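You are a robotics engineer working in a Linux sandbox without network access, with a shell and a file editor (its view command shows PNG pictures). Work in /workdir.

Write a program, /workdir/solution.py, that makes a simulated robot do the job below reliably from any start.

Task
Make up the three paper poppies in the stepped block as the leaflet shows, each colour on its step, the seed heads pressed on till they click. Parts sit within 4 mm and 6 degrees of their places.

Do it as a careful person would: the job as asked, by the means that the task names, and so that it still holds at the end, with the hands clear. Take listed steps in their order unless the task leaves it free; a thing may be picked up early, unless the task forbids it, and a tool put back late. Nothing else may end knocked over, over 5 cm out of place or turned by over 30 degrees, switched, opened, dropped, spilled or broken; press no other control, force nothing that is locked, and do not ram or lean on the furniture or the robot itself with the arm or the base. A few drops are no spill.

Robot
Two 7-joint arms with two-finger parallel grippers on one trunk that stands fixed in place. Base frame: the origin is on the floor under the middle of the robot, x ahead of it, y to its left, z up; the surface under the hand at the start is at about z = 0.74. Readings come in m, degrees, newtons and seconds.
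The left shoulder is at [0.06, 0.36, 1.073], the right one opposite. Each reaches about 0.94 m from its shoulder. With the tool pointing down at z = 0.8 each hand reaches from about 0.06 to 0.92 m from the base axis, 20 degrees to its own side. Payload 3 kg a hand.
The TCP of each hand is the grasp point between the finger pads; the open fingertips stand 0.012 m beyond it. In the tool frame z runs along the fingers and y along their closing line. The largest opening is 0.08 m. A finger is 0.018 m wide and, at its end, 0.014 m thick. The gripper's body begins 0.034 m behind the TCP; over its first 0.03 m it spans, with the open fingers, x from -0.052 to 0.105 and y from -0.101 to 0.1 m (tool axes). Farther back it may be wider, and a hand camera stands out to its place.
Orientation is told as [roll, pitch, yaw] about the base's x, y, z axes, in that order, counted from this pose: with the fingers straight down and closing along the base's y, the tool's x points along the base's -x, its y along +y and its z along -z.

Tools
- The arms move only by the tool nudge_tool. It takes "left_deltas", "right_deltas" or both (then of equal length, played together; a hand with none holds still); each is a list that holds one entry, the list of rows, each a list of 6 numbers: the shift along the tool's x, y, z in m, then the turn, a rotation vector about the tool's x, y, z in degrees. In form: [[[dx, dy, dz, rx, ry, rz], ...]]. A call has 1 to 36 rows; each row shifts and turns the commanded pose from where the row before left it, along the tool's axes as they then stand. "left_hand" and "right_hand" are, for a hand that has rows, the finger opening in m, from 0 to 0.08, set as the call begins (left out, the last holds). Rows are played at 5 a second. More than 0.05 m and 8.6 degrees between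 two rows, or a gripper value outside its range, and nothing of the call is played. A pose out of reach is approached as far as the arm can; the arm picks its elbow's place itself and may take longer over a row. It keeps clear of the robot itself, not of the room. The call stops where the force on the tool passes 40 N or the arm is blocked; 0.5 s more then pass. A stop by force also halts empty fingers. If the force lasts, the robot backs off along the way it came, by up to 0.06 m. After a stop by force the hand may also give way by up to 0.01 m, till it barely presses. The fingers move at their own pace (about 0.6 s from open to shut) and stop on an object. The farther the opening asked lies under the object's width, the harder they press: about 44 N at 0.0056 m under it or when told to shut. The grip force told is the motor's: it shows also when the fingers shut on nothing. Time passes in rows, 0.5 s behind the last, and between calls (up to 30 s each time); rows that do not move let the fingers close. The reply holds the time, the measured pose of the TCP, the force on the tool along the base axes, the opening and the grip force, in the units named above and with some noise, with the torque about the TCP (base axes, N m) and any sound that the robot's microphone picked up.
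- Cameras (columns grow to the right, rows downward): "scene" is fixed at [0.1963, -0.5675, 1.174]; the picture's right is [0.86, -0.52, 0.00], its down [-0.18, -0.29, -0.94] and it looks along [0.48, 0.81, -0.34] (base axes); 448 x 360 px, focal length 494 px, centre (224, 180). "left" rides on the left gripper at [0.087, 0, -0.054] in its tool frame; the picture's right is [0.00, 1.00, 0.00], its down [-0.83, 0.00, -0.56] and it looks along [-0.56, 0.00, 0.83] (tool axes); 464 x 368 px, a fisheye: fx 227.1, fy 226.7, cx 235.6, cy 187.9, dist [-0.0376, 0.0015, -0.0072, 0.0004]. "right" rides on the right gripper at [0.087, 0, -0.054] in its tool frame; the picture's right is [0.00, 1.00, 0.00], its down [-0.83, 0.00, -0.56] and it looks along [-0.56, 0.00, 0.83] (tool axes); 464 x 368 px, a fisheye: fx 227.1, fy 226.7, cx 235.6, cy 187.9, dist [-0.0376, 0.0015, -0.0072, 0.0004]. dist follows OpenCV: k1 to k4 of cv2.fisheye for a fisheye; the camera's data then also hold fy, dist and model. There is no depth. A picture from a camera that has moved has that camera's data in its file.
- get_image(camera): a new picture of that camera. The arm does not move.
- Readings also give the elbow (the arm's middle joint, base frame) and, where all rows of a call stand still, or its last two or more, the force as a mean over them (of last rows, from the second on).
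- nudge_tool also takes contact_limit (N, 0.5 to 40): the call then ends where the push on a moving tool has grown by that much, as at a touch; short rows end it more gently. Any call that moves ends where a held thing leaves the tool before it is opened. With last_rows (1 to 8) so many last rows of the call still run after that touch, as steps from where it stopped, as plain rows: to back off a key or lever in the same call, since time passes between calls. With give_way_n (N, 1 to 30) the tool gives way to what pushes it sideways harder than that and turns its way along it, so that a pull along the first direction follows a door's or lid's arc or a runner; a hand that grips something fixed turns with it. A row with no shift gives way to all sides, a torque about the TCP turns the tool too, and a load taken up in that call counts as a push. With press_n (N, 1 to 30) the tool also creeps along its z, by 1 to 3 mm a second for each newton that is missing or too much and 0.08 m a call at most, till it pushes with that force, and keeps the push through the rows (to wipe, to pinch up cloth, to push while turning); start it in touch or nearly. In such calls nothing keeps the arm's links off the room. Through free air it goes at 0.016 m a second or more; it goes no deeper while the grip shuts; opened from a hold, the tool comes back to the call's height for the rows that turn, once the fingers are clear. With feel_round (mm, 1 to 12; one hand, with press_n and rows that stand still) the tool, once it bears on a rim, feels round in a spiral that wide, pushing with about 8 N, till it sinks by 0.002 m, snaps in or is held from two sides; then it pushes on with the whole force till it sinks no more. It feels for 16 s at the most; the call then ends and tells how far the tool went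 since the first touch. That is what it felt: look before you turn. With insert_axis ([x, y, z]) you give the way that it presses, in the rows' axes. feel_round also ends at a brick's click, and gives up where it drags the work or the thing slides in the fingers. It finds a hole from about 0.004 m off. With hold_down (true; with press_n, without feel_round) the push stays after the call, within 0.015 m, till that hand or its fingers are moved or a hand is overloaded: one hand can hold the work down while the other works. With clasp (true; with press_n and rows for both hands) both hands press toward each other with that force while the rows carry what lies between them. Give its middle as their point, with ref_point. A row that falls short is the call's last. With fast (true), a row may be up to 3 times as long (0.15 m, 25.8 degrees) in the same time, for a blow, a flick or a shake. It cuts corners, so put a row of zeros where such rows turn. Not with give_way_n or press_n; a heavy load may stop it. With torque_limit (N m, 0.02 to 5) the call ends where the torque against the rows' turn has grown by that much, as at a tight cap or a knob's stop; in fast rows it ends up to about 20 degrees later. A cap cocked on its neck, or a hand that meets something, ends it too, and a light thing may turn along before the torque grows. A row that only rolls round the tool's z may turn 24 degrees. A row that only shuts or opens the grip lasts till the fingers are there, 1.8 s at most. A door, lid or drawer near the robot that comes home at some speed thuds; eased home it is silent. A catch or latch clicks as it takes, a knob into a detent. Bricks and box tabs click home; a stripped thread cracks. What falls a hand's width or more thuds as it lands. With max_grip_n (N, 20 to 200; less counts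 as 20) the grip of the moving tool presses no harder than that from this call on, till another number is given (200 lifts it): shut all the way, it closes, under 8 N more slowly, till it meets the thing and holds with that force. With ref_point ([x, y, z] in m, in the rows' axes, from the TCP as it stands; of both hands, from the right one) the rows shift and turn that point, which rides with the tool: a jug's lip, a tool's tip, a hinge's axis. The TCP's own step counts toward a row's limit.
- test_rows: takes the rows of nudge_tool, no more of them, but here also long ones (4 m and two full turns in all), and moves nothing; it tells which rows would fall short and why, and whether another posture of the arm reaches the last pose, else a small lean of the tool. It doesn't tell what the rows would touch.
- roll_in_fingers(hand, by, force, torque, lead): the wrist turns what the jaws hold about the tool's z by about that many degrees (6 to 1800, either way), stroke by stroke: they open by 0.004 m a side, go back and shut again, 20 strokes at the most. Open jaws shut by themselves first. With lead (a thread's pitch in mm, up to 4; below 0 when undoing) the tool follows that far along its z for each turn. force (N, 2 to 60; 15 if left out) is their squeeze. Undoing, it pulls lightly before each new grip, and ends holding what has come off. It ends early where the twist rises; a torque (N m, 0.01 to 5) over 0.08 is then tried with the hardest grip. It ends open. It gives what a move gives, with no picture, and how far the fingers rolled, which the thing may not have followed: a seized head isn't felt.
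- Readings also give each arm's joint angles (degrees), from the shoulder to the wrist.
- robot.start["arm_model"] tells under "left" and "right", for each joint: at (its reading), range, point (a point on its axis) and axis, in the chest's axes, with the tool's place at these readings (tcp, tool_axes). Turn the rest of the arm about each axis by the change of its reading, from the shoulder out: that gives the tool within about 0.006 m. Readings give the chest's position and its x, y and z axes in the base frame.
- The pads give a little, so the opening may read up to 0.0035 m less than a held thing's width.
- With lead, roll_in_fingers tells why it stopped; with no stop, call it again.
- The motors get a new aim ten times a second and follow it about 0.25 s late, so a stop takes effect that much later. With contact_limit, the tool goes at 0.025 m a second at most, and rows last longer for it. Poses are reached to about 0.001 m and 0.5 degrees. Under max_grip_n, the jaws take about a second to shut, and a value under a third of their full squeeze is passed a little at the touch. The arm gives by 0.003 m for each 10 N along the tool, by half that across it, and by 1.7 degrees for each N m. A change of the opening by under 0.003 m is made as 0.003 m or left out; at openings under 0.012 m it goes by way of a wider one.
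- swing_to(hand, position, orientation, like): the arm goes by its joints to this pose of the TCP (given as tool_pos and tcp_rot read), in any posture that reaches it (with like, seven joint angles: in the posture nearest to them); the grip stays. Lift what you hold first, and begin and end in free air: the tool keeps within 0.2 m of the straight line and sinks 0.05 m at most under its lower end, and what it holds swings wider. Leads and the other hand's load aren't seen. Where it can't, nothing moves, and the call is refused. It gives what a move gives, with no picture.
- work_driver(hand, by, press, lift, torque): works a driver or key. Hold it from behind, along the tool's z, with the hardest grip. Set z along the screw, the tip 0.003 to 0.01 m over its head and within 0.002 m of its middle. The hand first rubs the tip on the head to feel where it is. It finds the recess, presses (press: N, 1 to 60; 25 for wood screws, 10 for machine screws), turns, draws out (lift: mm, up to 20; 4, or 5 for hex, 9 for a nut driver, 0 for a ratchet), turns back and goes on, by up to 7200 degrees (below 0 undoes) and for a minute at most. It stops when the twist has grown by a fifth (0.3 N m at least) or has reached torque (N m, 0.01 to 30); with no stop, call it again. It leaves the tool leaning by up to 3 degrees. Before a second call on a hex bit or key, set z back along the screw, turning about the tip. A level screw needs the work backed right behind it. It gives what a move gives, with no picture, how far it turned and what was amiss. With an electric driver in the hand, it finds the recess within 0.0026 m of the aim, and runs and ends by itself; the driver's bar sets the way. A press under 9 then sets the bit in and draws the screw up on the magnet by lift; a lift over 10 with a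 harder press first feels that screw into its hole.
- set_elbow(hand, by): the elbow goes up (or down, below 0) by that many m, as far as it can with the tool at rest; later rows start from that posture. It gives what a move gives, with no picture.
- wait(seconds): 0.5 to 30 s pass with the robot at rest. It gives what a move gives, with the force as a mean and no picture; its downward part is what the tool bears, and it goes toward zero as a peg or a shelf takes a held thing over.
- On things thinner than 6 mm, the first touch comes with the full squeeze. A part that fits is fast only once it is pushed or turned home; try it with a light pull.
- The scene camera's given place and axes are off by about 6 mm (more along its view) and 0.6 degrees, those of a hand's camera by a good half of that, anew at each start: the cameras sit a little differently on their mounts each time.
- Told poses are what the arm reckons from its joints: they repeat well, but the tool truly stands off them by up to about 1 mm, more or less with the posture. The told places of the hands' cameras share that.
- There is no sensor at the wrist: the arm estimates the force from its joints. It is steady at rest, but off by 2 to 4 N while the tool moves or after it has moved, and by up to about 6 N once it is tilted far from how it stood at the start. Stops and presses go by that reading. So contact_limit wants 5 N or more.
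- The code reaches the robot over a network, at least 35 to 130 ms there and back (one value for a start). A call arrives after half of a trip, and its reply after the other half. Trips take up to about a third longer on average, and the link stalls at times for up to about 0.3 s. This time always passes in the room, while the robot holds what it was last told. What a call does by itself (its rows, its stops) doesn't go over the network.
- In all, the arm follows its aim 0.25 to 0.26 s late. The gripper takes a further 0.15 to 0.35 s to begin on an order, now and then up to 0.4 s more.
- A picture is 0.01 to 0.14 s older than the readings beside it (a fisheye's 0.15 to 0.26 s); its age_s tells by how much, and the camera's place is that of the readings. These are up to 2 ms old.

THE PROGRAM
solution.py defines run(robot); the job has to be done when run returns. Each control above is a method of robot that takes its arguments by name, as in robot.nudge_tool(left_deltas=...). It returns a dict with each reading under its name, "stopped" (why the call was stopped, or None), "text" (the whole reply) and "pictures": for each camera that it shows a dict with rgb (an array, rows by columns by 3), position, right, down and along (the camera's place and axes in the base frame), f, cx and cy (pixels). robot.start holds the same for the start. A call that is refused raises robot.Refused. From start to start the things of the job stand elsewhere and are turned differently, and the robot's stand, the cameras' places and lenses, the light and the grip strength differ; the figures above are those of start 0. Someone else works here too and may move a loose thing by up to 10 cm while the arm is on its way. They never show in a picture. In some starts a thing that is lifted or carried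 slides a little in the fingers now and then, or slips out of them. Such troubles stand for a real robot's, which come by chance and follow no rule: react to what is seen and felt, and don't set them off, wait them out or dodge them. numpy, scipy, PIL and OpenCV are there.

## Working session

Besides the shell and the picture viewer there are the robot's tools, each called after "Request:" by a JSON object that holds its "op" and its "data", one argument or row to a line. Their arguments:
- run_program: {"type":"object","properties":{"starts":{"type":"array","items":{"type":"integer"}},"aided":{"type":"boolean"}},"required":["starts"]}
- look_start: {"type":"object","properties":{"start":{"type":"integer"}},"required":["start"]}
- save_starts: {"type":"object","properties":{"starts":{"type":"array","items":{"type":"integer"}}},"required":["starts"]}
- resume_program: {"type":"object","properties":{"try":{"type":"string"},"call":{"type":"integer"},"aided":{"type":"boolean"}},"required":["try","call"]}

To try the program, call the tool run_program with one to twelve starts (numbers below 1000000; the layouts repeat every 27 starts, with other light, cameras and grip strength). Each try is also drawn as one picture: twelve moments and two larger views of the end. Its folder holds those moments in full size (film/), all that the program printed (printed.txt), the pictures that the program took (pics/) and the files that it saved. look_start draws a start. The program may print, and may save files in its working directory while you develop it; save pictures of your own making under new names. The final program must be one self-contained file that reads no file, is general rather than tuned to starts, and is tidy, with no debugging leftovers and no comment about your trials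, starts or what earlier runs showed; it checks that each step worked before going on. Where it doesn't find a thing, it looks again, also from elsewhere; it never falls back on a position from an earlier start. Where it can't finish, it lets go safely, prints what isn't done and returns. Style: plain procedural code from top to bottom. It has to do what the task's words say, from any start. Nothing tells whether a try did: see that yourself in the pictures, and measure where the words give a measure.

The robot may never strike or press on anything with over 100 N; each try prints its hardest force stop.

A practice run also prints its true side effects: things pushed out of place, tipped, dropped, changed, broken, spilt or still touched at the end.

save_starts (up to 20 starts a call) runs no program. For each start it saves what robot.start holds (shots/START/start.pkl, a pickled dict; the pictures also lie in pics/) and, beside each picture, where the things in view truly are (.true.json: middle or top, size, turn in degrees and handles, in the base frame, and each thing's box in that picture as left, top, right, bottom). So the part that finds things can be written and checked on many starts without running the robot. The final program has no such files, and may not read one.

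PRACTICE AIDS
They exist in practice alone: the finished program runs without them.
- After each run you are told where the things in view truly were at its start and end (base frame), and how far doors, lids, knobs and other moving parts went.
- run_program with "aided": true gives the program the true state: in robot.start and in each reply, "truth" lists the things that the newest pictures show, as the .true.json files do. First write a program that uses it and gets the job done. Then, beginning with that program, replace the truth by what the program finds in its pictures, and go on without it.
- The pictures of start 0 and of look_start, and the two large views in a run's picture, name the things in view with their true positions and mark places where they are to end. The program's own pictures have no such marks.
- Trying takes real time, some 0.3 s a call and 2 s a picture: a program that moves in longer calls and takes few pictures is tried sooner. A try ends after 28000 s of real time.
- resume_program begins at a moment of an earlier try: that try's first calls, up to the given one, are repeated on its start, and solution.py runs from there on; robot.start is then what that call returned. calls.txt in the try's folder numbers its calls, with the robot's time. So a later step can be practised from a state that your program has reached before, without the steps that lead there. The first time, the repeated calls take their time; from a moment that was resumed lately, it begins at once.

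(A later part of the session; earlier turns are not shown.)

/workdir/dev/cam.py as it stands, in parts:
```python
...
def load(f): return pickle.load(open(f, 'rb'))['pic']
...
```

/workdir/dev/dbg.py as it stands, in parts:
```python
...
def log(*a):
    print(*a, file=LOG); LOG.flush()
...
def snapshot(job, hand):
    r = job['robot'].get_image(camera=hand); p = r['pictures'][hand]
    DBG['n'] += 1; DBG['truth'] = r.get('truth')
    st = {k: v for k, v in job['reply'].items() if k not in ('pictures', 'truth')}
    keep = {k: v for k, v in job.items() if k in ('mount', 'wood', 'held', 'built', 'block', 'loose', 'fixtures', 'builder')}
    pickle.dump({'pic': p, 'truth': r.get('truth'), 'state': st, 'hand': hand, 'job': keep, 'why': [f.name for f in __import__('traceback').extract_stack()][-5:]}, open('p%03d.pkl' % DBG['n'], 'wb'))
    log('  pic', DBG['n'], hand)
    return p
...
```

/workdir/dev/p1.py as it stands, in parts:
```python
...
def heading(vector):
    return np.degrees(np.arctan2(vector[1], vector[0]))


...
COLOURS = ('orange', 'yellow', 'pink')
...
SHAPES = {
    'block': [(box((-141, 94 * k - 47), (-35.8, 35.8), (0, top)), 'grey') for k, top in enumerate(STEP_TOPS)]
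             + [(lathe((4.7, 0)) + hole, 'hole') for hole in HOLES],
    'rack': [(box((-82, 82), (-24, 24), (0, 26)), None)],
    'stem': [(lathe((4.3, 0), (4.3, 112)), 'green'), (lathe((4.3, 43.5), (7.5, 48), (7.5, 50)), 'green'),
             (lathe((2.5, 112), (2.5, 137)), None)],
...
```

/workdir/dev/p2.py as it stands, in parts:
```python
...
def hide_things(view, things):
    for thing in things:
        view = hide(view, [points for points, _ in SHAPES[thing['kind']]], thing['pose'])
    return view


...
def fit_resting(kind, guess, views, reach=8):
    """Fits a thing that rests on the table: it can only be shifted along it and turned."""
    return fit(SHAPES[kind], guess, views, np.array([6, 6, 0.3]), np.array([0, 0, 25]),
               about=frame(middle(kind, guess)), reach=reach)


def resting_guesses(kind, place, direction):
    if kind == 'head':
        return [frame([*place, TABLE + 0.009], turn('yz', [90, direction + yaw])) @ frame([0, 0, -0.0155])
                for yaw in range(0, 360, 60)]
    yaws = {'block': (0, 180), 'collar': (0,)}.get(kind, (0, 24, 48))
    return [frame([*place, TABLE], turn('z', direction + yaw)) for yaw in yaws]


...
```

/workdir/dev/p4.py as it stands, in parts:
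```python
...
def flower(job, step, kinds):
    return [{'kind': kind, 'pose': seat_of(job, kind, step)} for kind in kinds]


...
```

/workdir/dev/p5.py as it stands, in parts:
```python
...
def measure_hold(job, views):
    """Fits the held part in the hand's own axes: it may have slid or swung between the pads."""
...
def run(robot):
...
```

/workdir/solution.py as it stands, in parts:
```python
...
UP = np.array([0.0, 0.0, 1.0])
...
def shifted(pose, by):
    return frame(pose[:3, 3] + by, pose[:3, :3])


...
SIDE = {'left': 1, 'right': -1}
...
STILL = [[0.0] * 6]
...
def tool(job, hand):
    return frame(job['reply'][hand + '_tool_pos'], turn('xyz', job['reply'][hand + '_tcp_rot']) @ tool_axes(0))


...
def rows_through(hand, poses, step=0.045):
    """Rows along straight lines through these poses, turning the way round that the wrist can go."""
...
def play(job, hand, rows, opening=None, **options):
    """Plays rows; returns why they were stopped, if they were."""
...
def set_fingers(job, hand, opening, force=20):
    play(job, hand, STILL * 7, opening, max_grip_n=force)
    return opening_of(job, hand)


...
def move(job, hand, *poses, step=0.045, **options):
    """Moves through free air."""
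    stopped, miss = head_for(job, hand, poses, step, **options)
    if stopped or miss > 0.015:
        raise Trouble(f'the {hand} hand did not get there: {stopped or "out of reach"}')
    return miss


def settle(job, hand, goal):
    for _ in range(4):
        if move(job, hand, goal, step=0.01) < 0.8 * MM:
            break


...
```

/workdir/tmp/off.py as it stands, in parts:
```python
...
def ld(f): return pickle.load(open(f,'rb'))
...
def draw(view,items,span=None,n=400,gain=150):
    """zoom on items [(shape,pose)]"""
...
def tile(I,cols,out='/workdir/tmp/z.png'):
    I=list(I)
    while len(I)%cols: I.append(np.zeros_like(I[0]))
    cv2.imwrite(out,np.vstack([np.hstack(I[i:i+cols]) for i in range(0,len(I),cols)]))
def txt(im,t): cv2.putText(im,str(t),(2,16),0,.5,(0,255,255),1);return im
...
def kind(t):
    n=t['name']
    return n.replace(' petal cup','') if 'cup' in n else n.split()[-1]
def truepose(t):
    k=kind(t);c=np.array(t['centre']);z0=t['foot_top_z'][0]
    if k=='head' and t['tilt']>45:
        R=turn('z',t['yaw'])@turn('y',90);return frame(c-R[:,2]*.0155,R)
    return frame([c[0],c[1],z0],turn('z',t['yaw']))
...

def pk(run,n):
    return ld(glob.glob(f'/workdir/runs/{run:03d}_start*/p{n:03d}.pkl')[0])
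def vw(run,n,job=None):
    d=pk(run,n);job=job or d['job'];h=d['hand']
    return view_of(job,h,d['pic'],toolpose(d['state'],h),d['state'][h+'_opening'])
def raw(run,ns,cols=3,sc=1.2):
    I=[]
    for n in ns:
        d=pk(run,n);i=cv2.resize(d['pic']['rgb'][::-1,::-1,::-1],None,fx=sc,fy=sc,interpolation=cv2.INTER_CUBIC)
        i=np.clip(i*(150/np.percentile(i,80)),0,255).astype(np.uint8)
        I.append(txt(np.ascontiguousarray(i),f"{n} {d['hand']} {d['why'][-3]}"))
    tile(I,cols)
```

View /workdir/runs/018_start6/film.png

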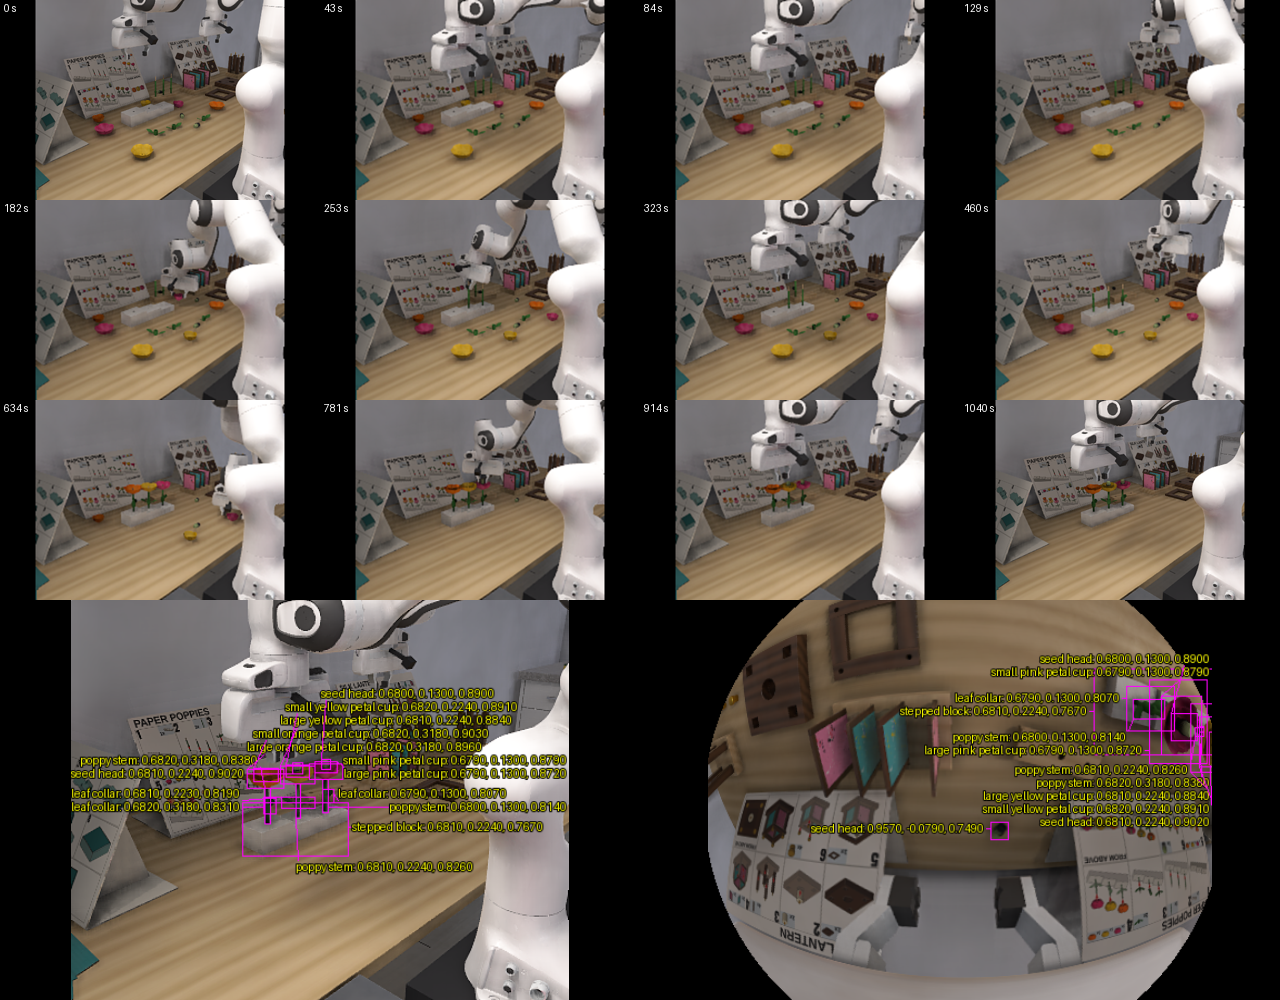

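```bash
cd /workdir && cat > /tmp/e.py <<'E'
import re
s=open('/workdir/tmp/off.py').read()
s=s.replace('''def pk(run,n):
    return ld(glob.glob(f'/workdir/runs/{run:03d}_start*/p{n:03d}.pkl')[0])''','''def rdir(run):
    return glob.glob(f'/workdir/runs/{run[0]:03d}_start{run[1]}' if isinstance(run,tuple) else f'/workdir/runs/{run:03d}_start*')[0]
def pk(run,n):
    return ld(f'{rdir(run)}/p{n:03d}.pkl')''')
open('/workdir/tmp/off.py','w').write(s)
E
python3 /tmp/e.py; cd tmp; python3 - <<'E'
from off import *
for n in range(1,46):
    d=pk((18,6),n)
    hs=[t for t in d['truth'] if kind(t)=='head' and t['centre'][0]>0.8]
    print(n,d['state']['time_s'],d['hand'],d['why'][-3],[(t['centre'],t['yaw']) for t in hs])
raw((18,6),[9,10,42],3,1.0)
E
grep -A8 'TAKE head at .862' ../runs/018_start6/log.txt | cut -c1-200
```

```text
1 4.8 left survey [([0.877, -0.052, 0.749], 9.0)]
2 7.0 left survey [([0.877, -0.052, 0.749], 9.0)]
3 9.8 left survey [([0.877, -0.052, 0.749], 9.0)]
4 15.4 left survey [([0.877, -0.052, 0.749], 9.0)]
5 18.9 left survey [([0.877, -0.052, 0.749], 9.0)]
6 24.5 left survey [([0.877, -0.052, 0.749], 9.0)]
7 27.0 left survey [([0.877, -0.052, 0.749], 9.0)]
8 34.5 right survey [([0.877, -0.052, 0.749], 9.0)]
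9 36.9 right survey [([0.877, -0.052, 0.749], 9.0)]
10 43.6 right survey [([0.877, -0.052, 0.749], 9.0)]
11 49.3 right survey [([0.877, -0.052, 0.749], 9.0)]
12 60.9 left survey [([0.877, -0.052, 0.749], 9.0)]
13 64.3 left survey [([0.877, -0.052, 0.749], 9.0)]
14 67.7 left survey [([0.877, -0.052, 0.749], 9.0)]
15 71.1 left survey [([0.877, -0.052, 0.749], 9.0)]
16 74.3 left survey [([0.877, -0.052, 0.749], 9.0)]
17 77.8 left survey [([0.877, -0.052, 0.749], 9.0)]
18 80.2 left survey [([0.877, -0.052, 0.749], 9.0)]
19 87.2 right survey [([0.877, -0.052, 0.749], 9.0)]
20 89.6 right survey [([0.877, -0.052, 0.749], 9.0)]
21 93.1 right survey [([0.877, -0.052, 0.749], 9.0)]
22 96.5 right survey [([0.877, -0.052, 0.749], 9.0)]
23 115.8 left take_up [([0.877, -0.052, 0.749], 9.0)]
24 119.5 left take_up [([0.877, -0.052, 0.749], 9.0)]
25 137.9 left set_down [([0.877, -0.052, 0.749], 9.0)]
26 144.3 left take_up [([0.877, -0.052, 0.749], 9.0)]
27 148.0 left take_up [([0.877, -0.052, 0.749], 9.0)]
28 165.7 left set_down [([0.877, -0.052, 0.749], 9.0)]
29 171.7 left take_up [([0.877, -0.052, 0.749], 9.0)]
30 175.4 left take_up [([0.877, -0.052, 0.749], 9.0)]
31 192.9 left set_down [([0.877, -0.052, 0.749], 9.0)]
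32 200.2 left take_up [([0.877, -0.052, 0.749], 9.0)]
33 203.9 left take_up [([0.877, -0.052, 0.749], 9.0)]
34 215.2 left put_on [([0.877, -0.052, 0.749], 9.0)]
35 216.5 left put_on [([0.877, -0.052, 0.749], 9.0)]
36 227.1 left put_on [([0.877, -0.052, 0.749], 9.0)]
37 232.6 left take_up [([0.877, -0.052, 0.749], 9.0)]
38 236.3 left take_up [([0.877, -0.052, 0.749], 9.0)]
39 246.1 left put_on [([0.877, -0.052, 0.749], 9.0)]
40 247.4 left put_on [([0.877, -0.052, 0.749], 9.0)]
41 260.5 left put_on [([0.877, -0.052, 0.749], 9.0)]
42 277.2 right take_up [([0.957, -0.079, 0.749], -123.0)]
43 291.5 left survey [([0.957, -0.079, 0.749], -123.0)]
44 294.6 left survey [([0.957, -0.079, 0.749], -123.0)]
45 297.4 left survey [([0.957, -0.079, 0.749], -123.0)]
TAKE head at [862.5 -56.3 749. ] build=False [(-1.5, 'r', -150, 30), (-2.1, 'r', -150, 38)]
    t=266 l n=19 move [ 419.2  499.3 1048.9] [-0.4, -0.2, 0.1] F [-1.3, 1.8, 1.7] op 0.0221  
    t=274 r n=33 move [ 875.7  -54.7 1029.4] [-0.2, 29.9, -149.7] F [-0.7, 0.5, -0.7] op 0.044  
    t=277 r n=7 move [875.3 -54.2 796.3] [0.1, 30.1, -149.5] F [0.9, 1.5, -0.7] op 0.044  
  pic 42 right
TROUBLE the head is not where it was match 0.0
    t=278 l n=2 recover [ 419.6  499.5 1048.8] [-0.3, -0.1, 0.0] F [-1.1, 0.3, 1.1] op 0.0221  
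    t=282 r n=17 recover [ 875.2  -54.  1030.2] [0.0, 30.1, -149.5] F [-0.9, 1.1, -0.3] op 0.044  
SURVEY
```

View /workdir/tmp/z.png

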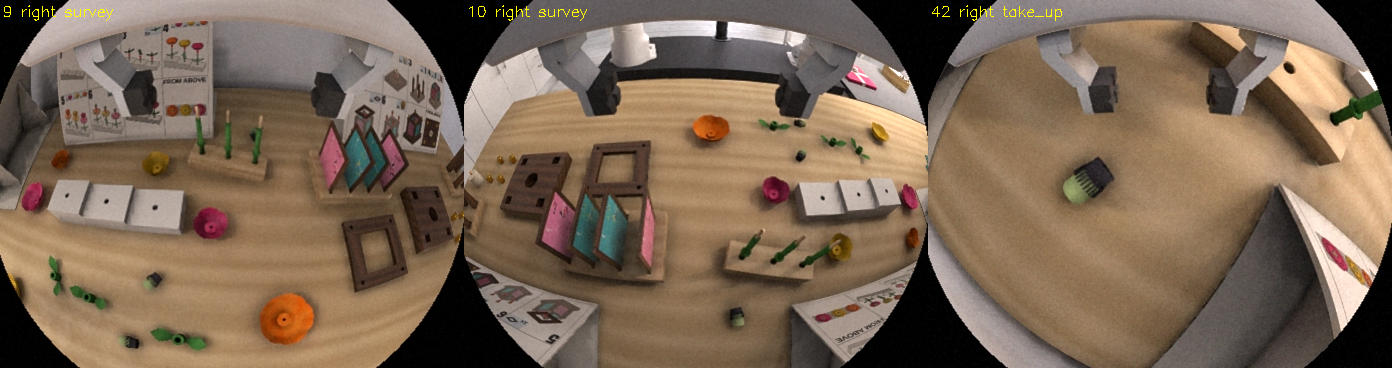

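```bash
cd /workdir && cat dev/e10.py dev/e9.py; sed -n 1,3p runs/018_start8/calls.txt; python3 - <<'E'
import re
L=open('/workdir/runs/018_start8/calls.txt').read().splitlines()
for l in L:
    m=re.findall(r'[\d.]+',l)
    if any(x in l for x in (' 668',' 669',' 670',' 671',' 672',' 755',' 756')): print(l[:200])
E
```

```text
def run(robot):
    job = {'robot': robot, 'reply': robot.start, 'heard': []}
    def show(t):
        r = job['reply']; print(t, r['time_s'], r['left_tool_pos'], r['left_joint angles'], r['left_elbow'], [l for l in r['text'].split('\n') if not l.startswith(('left_', 'right_', 'chest', 'time_s', 'pictures', 'left joints', 'right joints'))])
    park(job, 'right')
    for k in range(2):
        for p, y in (((0.42, 0.5), 0), ((0.77, 0.3), -90), ((0.6, -0.1), -150), ((0.36, 0.0), 30), ((0.65, 0.15), -60)):
            travel(job, 'left', frame([*p, 1.04], tool_axes(y))); show('went')
            if k:
                job['reply'] = robot.set_elbow(hand='left', by=0.2); show('   elbow')
    job['reply'] = robot.swing_to(hand='left', position=job['reply']['left_tool_pos'], orientation=job['reply']['left_tcp_rot'], like=[20, 20, 0, 100, 0, 60, -40]); show('swing')
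def run(robot):
    note(robot.start)
    h='left'
    go(robot,'right',[0.45,-0.4,1.05],rot())
    R=rot(0,-30,0)
    go(robot,h,[0.8,0.2,1.0],R)
    for k,T in enumerate(((0.909,0.18,0.815),(0.904,0.115,0.807),(0.908,0.28,0.815),(0.95,0.185,0.89))):
        p=view_pose(T,R,0.118)
        go(robot,h,p,R,still=2,contact_limit=6,step=0.01);snap(robot,h,'leaf%d'%k)
1 3.0 s nudge_tool
2 4.3 s set_elbow
3 5.9 s nudge_tool
421 668.8 s nudge_tool
422 670.2 s nudge_tool
423 671.7 s nudge_tool
475 756.3 s nudge_tool
```

```bash
cd /workdir && cat > dev/e11.py <<'E'

def run(robot):
    job = {'robot': robot, 'reply': robot.start, 'heard': [], 'held': None}
    job['aim'] = {hand: tool(job, hand) for hand in SIDE}
    hand = 'left'
    start = tool(job, hand)
    set_fingers(job, hand, 0.022)
    move(job, hand, shifted(start, UP * 0.025), step=0.01)
    snapshot(job, hand)
    set_fingers(job, hand, 0)
    snapshot(job, hand)
    settle(job, hand, shifted(start, UP * 0.014))
    resting = job['reply'][hand + '_contact_force'][2]
    for k in range(22):
        pose = tool(job, hand)
        goal = shifted(pose, [*(start[:2, 3] - pose[:2, 3]) / 2, -0.002])
        play(job, hand, rows_through(hand, [pose, goal], 0.001) + STILL * 2)
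        f = job['reply'][hand + '_contact_force'][2] - resting
        if f > 30: break
    snapshot(job, hand)
    for k in range(10):
        pose = tool(job, hand)
        goal = shifted(pose, [*(start[:2, 3] - pose[:2, 3]) / 2, 0.004])
        play(job, hand, rows_through(hand, [pose, goal], 0.002) + STILL * 2)
    snapshot(job, hand)
E
cat dev/p[1-9].py dev/dbg.py dev/e11.py > solution.py
```

```text
(no output)
```

Request:
{"op": "resume_program", "data": {
  "try": "018_start8",
  "call": 422,
  "aided": true
}}

```text
start 8: the program ran to its end; ended at 715 s after 30 calls; force stops 0; side effects: none; picture: runs/019_start8/film.png
truly, at the start (base frame, m): stepped block middle [0.726, 0.308, 0.767], turned -88.0 degrees; poppy stem middle [0.82, 0.062, 0.814], turned -79.0 degrees; leaf collar middle [0.539, 0.381, 0.751], turned -18.0 degrees; large orange petal cup middle [0.51, 0.208, 0.754], turned 105.0 degrees; small orange petal cup middle [0.601, 0.642, 0.753], turned 5.0 degrees; poppy stem middle [0.83, 0.011, 0.814], turned -79.0 degrees; leaf collar middle [0.831, 0.174, 0.751], turned -148.0 degrees; large yellow petal cup middle [0.506, 0.485, 0.754], turned -59.0 degrees; small yellow petal cup middle [0.731, -0.07, 0.753], turned 80.0 degrees; poppy stem middle [0.84, -0.04, 0.814], turned -79.0 degrees; leaf collar middle [0.571, 0.07, 0.751], turned 131.0 degrees; large pink petal cup middle [0.686, 0.534, 0.754], turned -84.0 degrees; small pink petal cup middle [0.814, 0.499, 0.753], turned -81.0 degrees; seed head middle [0.606, 0.314, 0.749], turned -60.0 degrees; seed head middle [0.61, -0.012, 0.749], turned -59.0 degrees; seed head middle [0.618, 0.229, 0.749], turned 27.0 degrees
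truly, at the end (base frame, m): stepped block middle [0.726, 0.308, 0.767], turned -88.0 degrees; poppy stem middle [0.729, 0.214, 0.814], turned -93.0 degrees; leaf collar middle [0.724, 0.402, 0.831], turned -53.0 degrees; large orange petal cup middle [0.723, 0.401, 0.896], turned 122.0 degrees; small orange petal cup middle [0.723, 0.402, 0.903], turned -5.0 degrees; poppy stem middle [0.726, 0.308, 0.826], turned -78.0 degrees; leaf collar middle [0.726, 0.308, 0.819], turned 37.0 degrees; large yellow petal cup middle [0.726, 0.308, 0.884], turned -94.0 degrees; small yellow petal cup middle [0.726, 0.308, 0.891], turned 177.0 degrees; poppy stem middle [0.723, 0.402, 0.838], turned -76.0 degrees; leaf collar middle [0.729, 0.215, 0.807], turned 112.0 degrees; large pink petal cup middle [0.729, 0.214, 0.872], turned -20.0 degrees; small pink petal cup middle [0.729, 0.215, 0.879], turned 178.0 degrees; seed head middle [0.729, 0.214, 0.89], turned -69.0 degrees; seed head middle [0.61, -0.012, 0.749], turned -59.0 degrees; seed head middle [0.491, -0.045, 0.749], turned -83.0 degrees
```

```bash
cd /workdir && cut -c1-150 runs/019_start8/log.txt; cd tmp; python3 - <<'E'
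from off import *
raw((19,8),[1,2,3],3,1.0)
E
```

```text
    t=673 l n=7 set_fingers [728.3 214.6 907.3] [-0.1, -0.1, -58.0] F [0.5, -2.2, 1.4] op 0.022  
    t=674 l n=4 move [728.2 214.6 932.7] [-0.1, -0.1, -58.0] F [1.2, -0.9, -0.8] op 0.022  
  pic 1 left
    t=677 l n=7 set_fingers [728.2 214.6 932.6] [-0.1, -0.1, -58.0] F [1.3, -1.0, -0.9] op 0.0  
  pic 2 left
    t=678 l n=3 move [728.4 214.7 921.6] [-0.1, -0.1, -58.0] F [0.4, -0.7, 0.7] op 0.0  
    t=680 l n=5 run [728.4 214.5 919.3] [-0.1, -0.1, -58.0] F [1.1, -0.8, 1.4] op 0.0  
    t=682 l n=5 run [728.5 214.3 918.3] [-0.1, -0.1, -58.0] F [1.2, -1.5, 2.6] op 0.0  
    t=683 l n=5 run [728.3 214.8 918. ] [0.0, -0.2, -58.0] F [1.2, -1.8, 5.6] op 0.0  
    t=685 l n=5 run [728.5 214.7 917.8] [0.0, -0.3, -58.0] F [1.3, -1.3, 8.4] op 0.0  
    t=687 l n=5 run [729.7 214.5 917.6] [0.1, -0.4, -58.0] F [0.2, -1.2, 11.5] op 0.0  
    t=688 l n=5 run [728.2 215.  916.5] [0.1, -0.4, -58.0] F [1.6, -0.5, 13.6] op 0.0  ['heard: snap']
    t=690 l n=5 run [728.8 214.9 916.2] [0.2, -0.5, -58.0] F [1.3, -0.8, 17.0] op 0.0  
    t=692 l n=5 run [729.4 214.1 916.3] [0.3, -0.6, -58.0] F [0.5, -0.8, 19.3] op 0.0  
    t=693 l n=5 run [729.1 214.6 916.2] [0.4, -0.7, -58.0] F [1.9, -2.3, 21.5] op 0.0  
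    t=695 l n=5 run [729.  215.1 916.2] [0.5, -0.8, -58.0] F [1.8, -2.6, 24.7] op 0.0  
    t=696 l n=5 run [729.5 214.6 916.1] [0.6, -0.9, -58.0] F [1.5, -1.9, 28.9] op 0.0  
    t=698 l n=5 run [729.2 214.  916.2] [0.7, -1.0, -58.0] F [1.7, -0.5, 31.6] op 0.0  
  pic 3 left
    t=700 l n=5 run [727.9 215.4 916.4] [0.5, -0.8, -58.0] F [2.0, -1.1, 26.8] op 0.0  
    t=702 l n=5 run [727.8 214.9 916.5] [0.3, -0.6, -58.0] F [1.6, -1.7, 20.7] op 0.0  
    t=703 l n=5 run [726.9 215.3 916.5] [0.2, -0.5, -58.0] F [1.3, -1.7, 16.0] op 0.0  
    t=705 l n=5 run [726.4 215.  916.7] [0.0, -0.3, -58.0] F [2.0, -1.7, 7.9] op 0.0  
    t=706 l n=5 run [727.  215.3 917.1] [-0.1, -0.1, -58.0] F [1.8, -1.6, 1.2] op 0.0  
    t=708 l n=5 run [727.5 214.2 919.4] [-0.1, -0.1, -58.0] F [1.5, -0.7, -3.1] op 0.0  
    t=710 l n=5 run [728.1 214.9 923.4] [-0.1, -0.1, -58.0] F [1.7, -1.0, -2.5] op 0.0  
    t=711 l n=5 run [727.9 214.5 928. ] [-0.1, -0.1, -58.0] F [1.8, -0.8, -2.2] op 0.0  
    t=713 l n=5 run [728.  214.7 931. ] [-0.1, -0.1, -58.0] F [1.1, -0.9, -2.8] op 0.0  
    t=715 l n=5 run [728.3 214.6 935.2] [-0.1, -0.1, -58.0] F [1.6, -2.0, -2.9] op 0.0  
  pic 4 left
```

View /workdir/tmp/z.png

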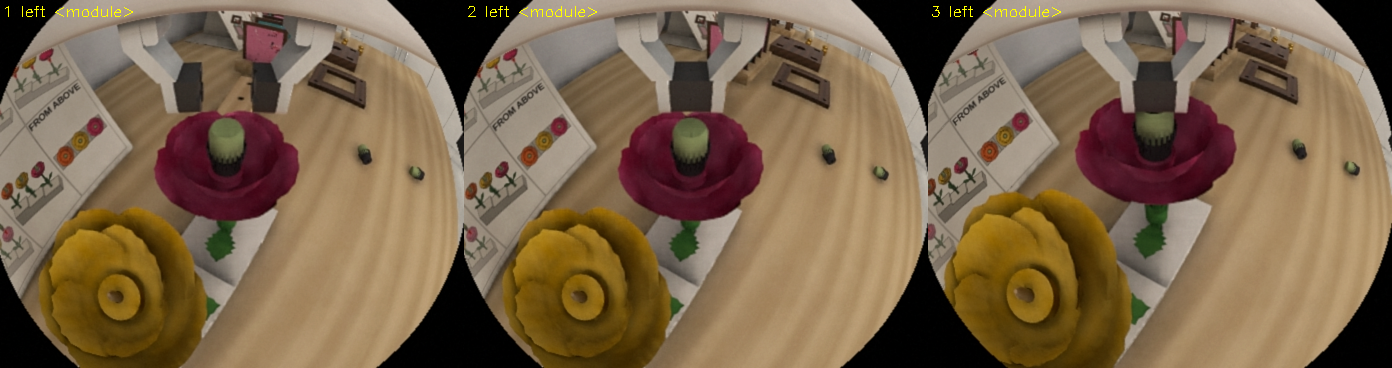

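```bash
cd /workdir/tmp
cat > sm.py <<'E'
from off import *
import re
def listing(run,starts,pat):
    out=[]
    for s in starts:
        L=open(rdir((run,s))+'/log.txt').read().splitlines();n=None
        for l in L:
            m=re.match(r'  pic (\d+)',l)
            if m: n=int(m.group(1))
            elif re.search(pat,l): out.append((s,n,l))
    return out
if __name__=='__main__':
    A=listing(18,[1,3,4,6,7,8],r'close small \w+ v1')
    I=[]
    for s,n,l in A[::2][:12]:
        d=pk((18,s),n);v=vw((18,s),n);k=' '.join(l.split()[1:3])
        t=min([t for t in d['truth'] if kind(t)==k],key=lambda t:np.linalg.norm(v['tool'][:2,3]-t['centre'][:2]))
        p=truepose(t)
        p,m=max((fit_resting(k,g,[v],12) for g in resting_guesses(k,p[:2,3],0)),key=lambda x:x[1])
        I.append(txt(draw(v,[(SHAPES[k],p)],n=330),f"{s}/{n} {m:.2f} dy {(heading(p[:3,0])-t['yaw'])%90:.0f}"))
    tile(I,4)
E
python3 sm.py
```

```text
(no output)
```

View /workdir/tmp/z.png

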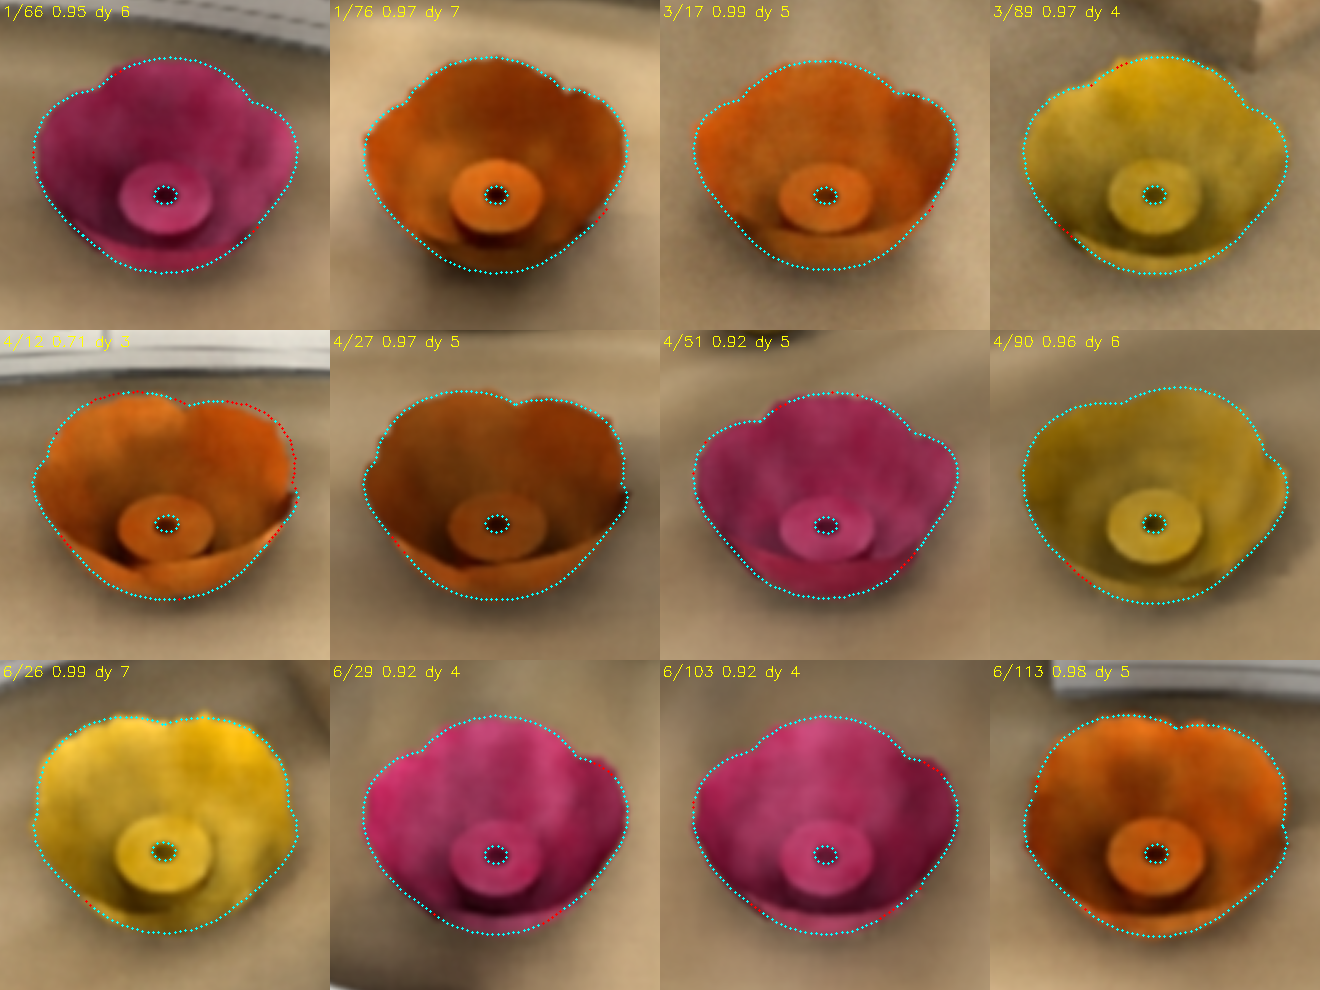

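```bash
cd /workdir/tmp; grep -B12 -A2 TROUBLE ../runs/018_start4/log.txt | cut -c1-170; python3 - <<'E'
from sm import *
A=listing(18,[1,3,4,6,7,8],r'hold small')
I=[]
for s,n,l in A[::2][:6]:
    d=pk((18,s),n);v=vw((18,s),n);job=d['job'];h=job['held'];k=h['kind']
    job['reply']=d['state']
    measure_hold(job,[v])
    p=v['tool']@h['pose']
    I.append(txt(draw(v,[(SHAPES[k],p)],n=330),f"{s}/{n} {l.split()[3]}"))
for n in (12,13):
    d=pk((18,4),n);v=vw((18,4),n);k='small orange'
    t=[t for t in d['truth'] if kind(t)==k][0]
    p=truepose(t)
    p,m=max((fit_resting(k,g,[v],12) for g in resting_guesses(k,p[:2,3],0)),key=lambda x:x[1])
    I.append(txt(draw(v,[(SHAPES[k],p)],n=330),f"{s}/{n} {m:.2f} dy {(heading(p[:3,0])-t['yaw'])%90:.0f}"))
    print(p[:3,3],t['centre'])
tile(I,4)
E
```

```text
  pic 11 right
SURVEYED 15 of 15 [array([-2.6, -0.5,  6.5]), array([-0.1, -0.1, -6.6])]
TAKE small orange at [834.6 439.4 739.9] build=False [(3.2, 'l', 0, 12), (3.1, 'l', -15, 12), (2.2, 'l', 0, 0)]
    t=60 r n=13 move [ 421.5 -501.4 1050.1] [0.1, -0.1, 0.2] F [1.8, 1.8, -0.5] op 0.08  
    t=64 l n=12 move [ 834.1  438.6 1028.8] [0.1, -11.9, 0.0] F [-0.4, 0.2, 0.7] op 0.072  
    t=66 l n=6 move [833.8 439.7 807.6] [0.1, -11.9, 0.0] F [-2.1, 0.4, -0.6] op 0.072  
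  pic 12 left
  close small orange v1 m0.53 moved [-2.4 -0.5 -0.6] est-true [-1.8 -1.1 -0.2] tilt 0.0/0 yaw 127/-56.0
    t=67 l n=2 move [831.3 439.6 802.1] [0.1, -12.0, 0.0] F [-1.3, -0.3, 0.3] op 0.072  
    t=70 l n=10 feel_to [831.6 439.  768. ] [0.1, -12.0, 0.0] F [-3.1, -0.5, 1.0] op 0.072  
  feel short [ 0.5  0.1 -0.2]
  pic 13 left
TROUBLE the small orange is not where it was match 0.4685714285714286
    t=74 l n=19 recover [ 831.2  439.4 1029.4] [0.1, -12.0, 0.0] F [-1.8, 1.3, 0.0] op 0.072  
    t=75 r n=2 recover [ 422.2 -501.8 1050.1] [0.0, 0.0, 0.3] F [-1.2, 0.2, -0.5] op 0.08  Traceback (most recent call last):
  File "<stdin>", line 7, in <module>
  File "/workdir/dev/p5.py", line 209, in measure_hold
    raise Trouble(f"the {held['kind']} does not sit in the hand as it should")
off.Trouble: the small pink does not sit in the hand as it should
```

View /workdir/tmp/z.png

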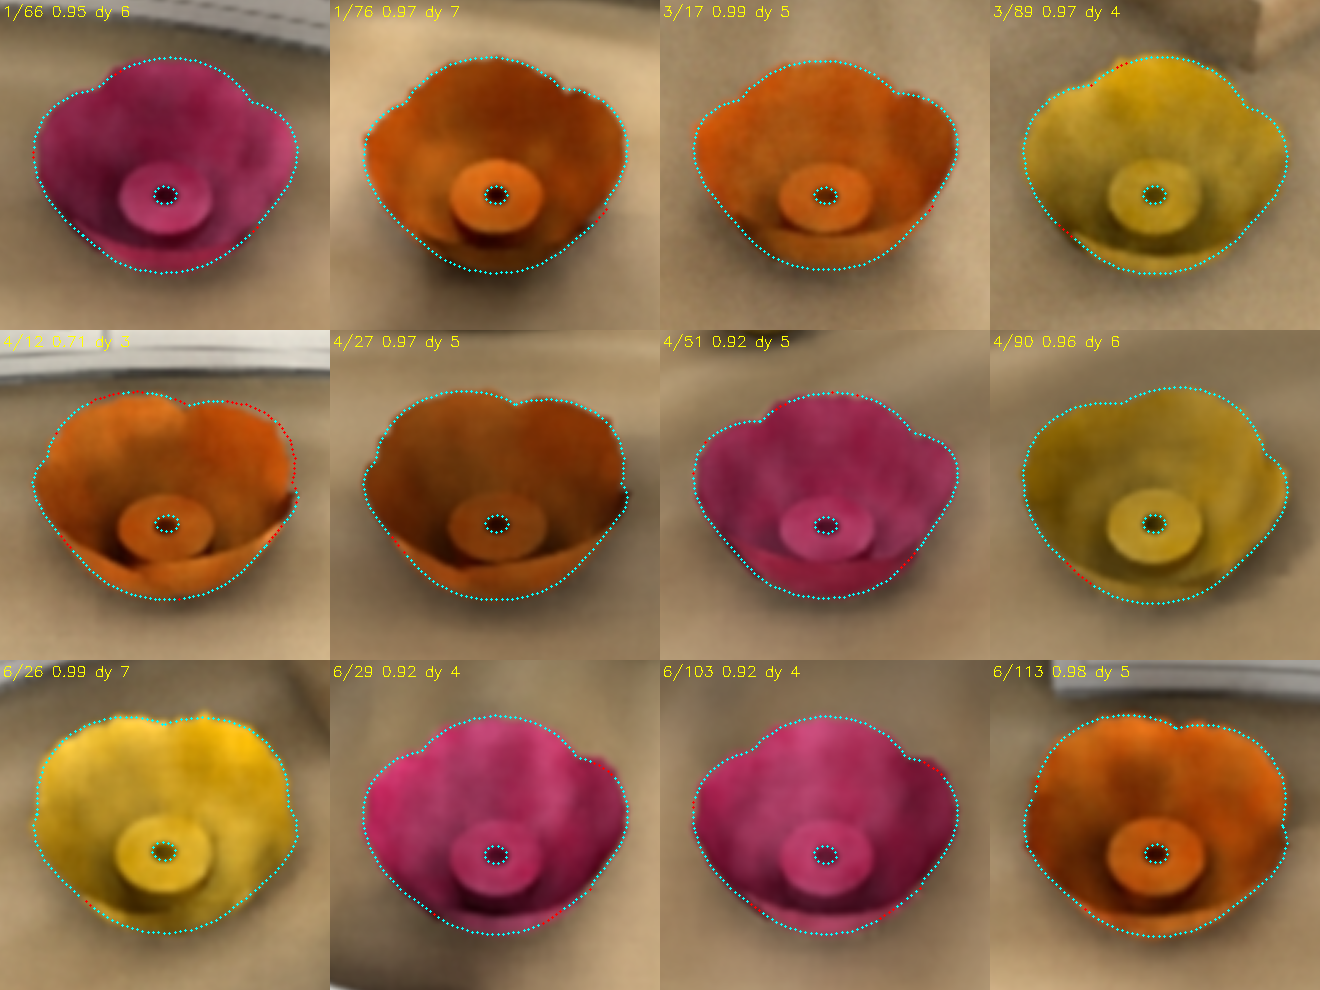

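```bash
cd /workdir/tmp; python3 - <<'E'
from sm import *
A=listing(18,[1,3,4,6,7,8],r'hold small')
I=[]
for s,n,l in A[::3][:6]:
    d=pk((18,s),n);v=vw((18,s),n);job=d['job'];h=job['held'];k=h['kind']
    job['reply']=d['state'];step=COLOURS.index(k.split()[1])
    v=hide_things(v,flower(job,step,job['built'][step]))
    try: measure_hold(job,[v])
    except Trouble: pass
    p=v['tool']@h['pose']
    I.append(txt(draw(v,[(SHAPES[k],p)],n=330),f"{s}/{n} {l.split()[3]}"))
for n in (12,13):
    d=pk((18,4),n);v=vw((18,4),n);k='small orange'
    t=[t for t in d['truth'] if kind(t)==k][0]
    p=truepose(t)
    p,m=max((fit_resting(k,g,[v],12) for g in resting_guesses(k,p[:2,3],0)),key=lambda x:x[1])
    I.append(txt(draw(v,[(SHAPES[k],p)],n=330),f"4/{n} {m:.2f} dy {(heading(p[:3,0])-t['yaw'])%90:.0f}"))
    print(p[:3,3]*1000,t['centre'])
tile(I,4)
E
grep -h SURVEYED ../runs/018*/log.txt | grep '15 of'
```

```text
[832.09 438.88 739.41] [0.834, 0.44, 0.753]
[833.81 439.02 739.98] [0.834, 0.44, 0.753]
SURVEYED 15 of 15 [array([ 2.3, -0.4,  3.3]), array([-6.9, -1.7,  2.6])]
SURVEYED 15 of 15 [array([-0.5,  0.9,  0.1]), array([0.7, 1.3, 4.1])]
SURVEYED 15 of 15 [array([-2.6, -0.5,  6.5]), array([-0.1, -0.1, -6.6])]
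SURVEYED 15 of 15 [array([-2.6, -0.5,  6.5]), array([-0.1, -0.1, -6.6])]
SURVEYED 15 of 15 [array([-1.2,  1.7,  2.2]), array([ 1.8,  3.4, -0.1])]
SURVEYED 15 of 15 [array([-0.9, -0.3, -0.1]), array([-0.3,  1.9, -0.8])]
SURVEYED 15 of 15 [array([-3.9, -0.5,  4.6]), array([0.3, 0.9, 0.7])]
```

View /workdir/tmp/z.png

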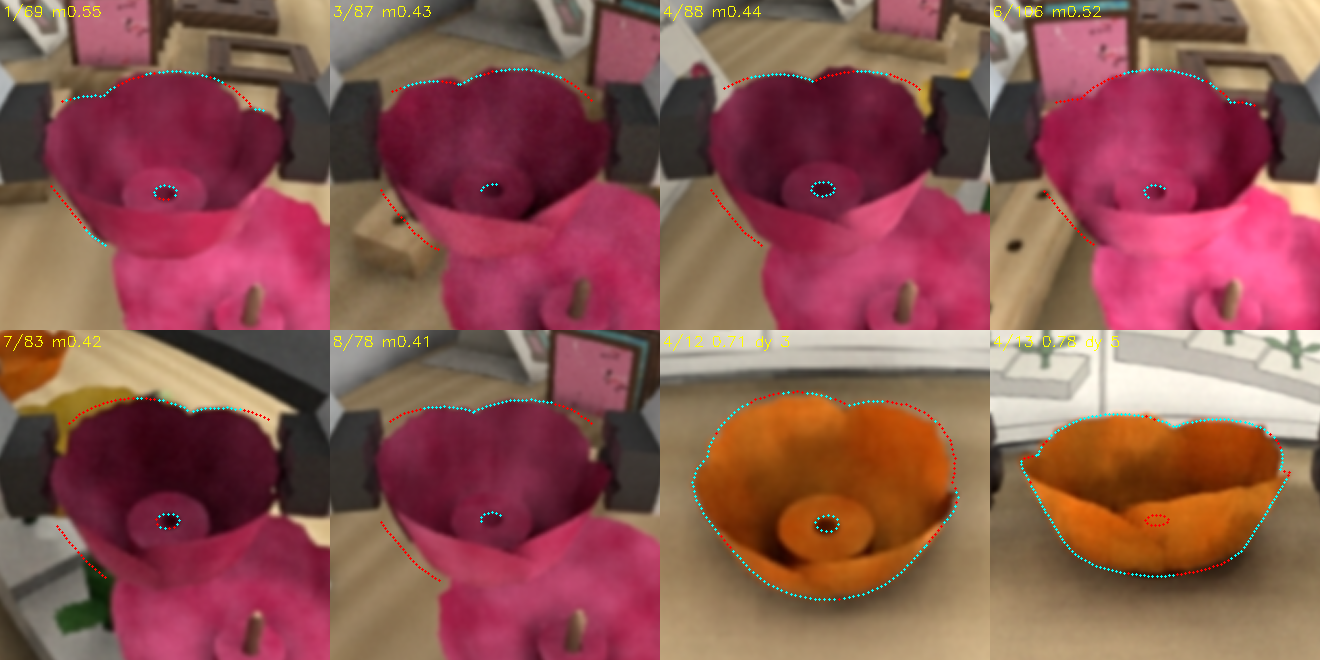

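```bash
cd /workdir/tmp; ls ../runs/015_start27/*.pkl; python3 - <<'E'
from off import *
I=[]
for k in (0,1):
    d=ld(f'../runs/015_start27/leaf{k}.pkl');i=d['pic']['rgb'][::-1,::-1,::-1]
    i=cv2.resize(i[60:330,80:400],None,fx=2.2,fy=2.2,interpolation=cv2.INTER_CUBIC)
    I.append(np.clip(i*(190/np.percentile(i,80)),0,255).astype(np.uint8))
tile(I,2)
E
```

```text
../runs/015_start27/leaf0.pkl
../runs/015_start27/leaf1.pkl
../runs/015_start27/leaf2.pkl
../runs/015_start27/leaf3.pkl
```

View /workdir/tmp/z.png

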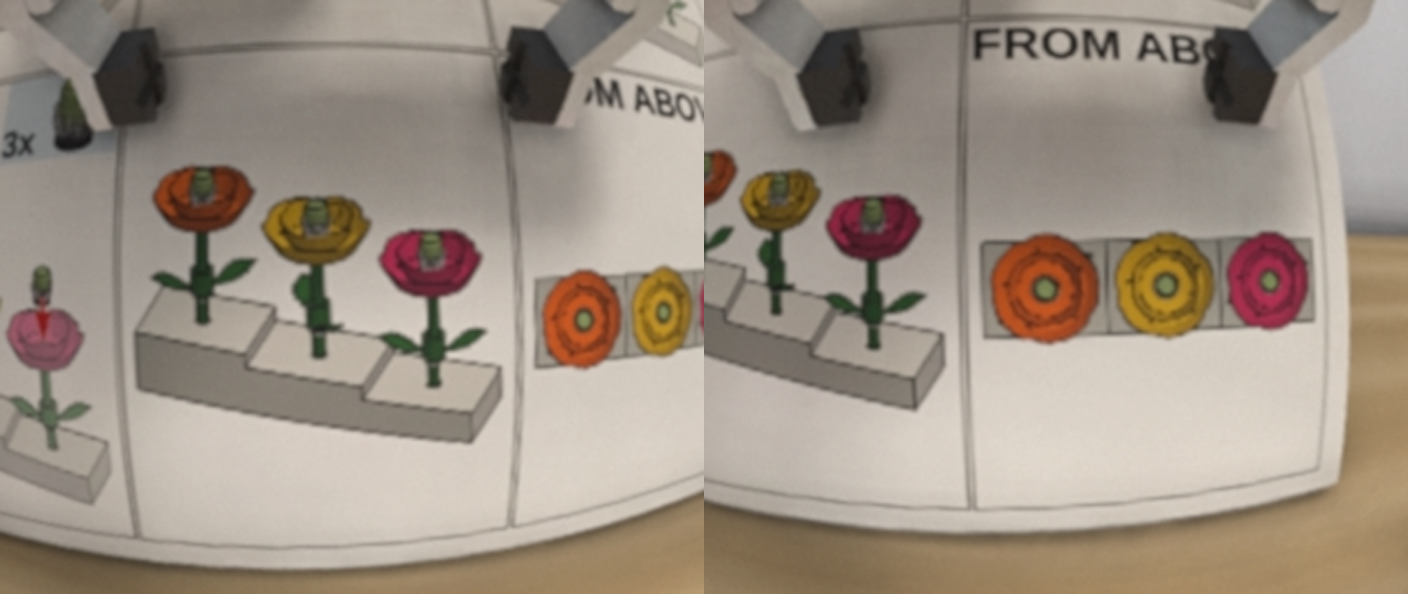

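View /workdir/start0/pics/000_left.png

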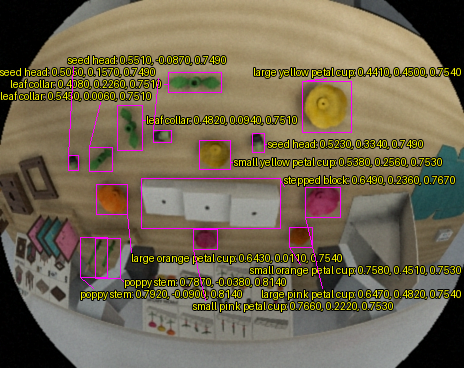

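```bash
cd /workdir; ls start0 start0/pics; python3 -c "
import json
d=json.load(open('shots/0/pics/000_left.true.json'));print([k for k in d]); print(set(k for t in d['things'] for k in t)); print([t['name'] for t in d['things']])"
```

```text
start0:
pics

start0/pics:
000_left.json
000_left.png
000_right.json
000_right.png
000_scene.json
000_scene.png
['time_s', 'things']
{'name', 'yaw', 'box', 'centre', 'foot_top_z', 'size', 'tilt'}
['stepped block', 'poppy stem', 'leaf collar', 'large orange petal cup', 'small orange petal cup', 'poppy stem', 'leaf collar', 'large yellow petal cup', 'small yellow petal cup', 'poppy stem', 'leaf collar', 'large pink petal cup', 'small pink petal cup', 'seed head', 'seed head', 'seed head']
```

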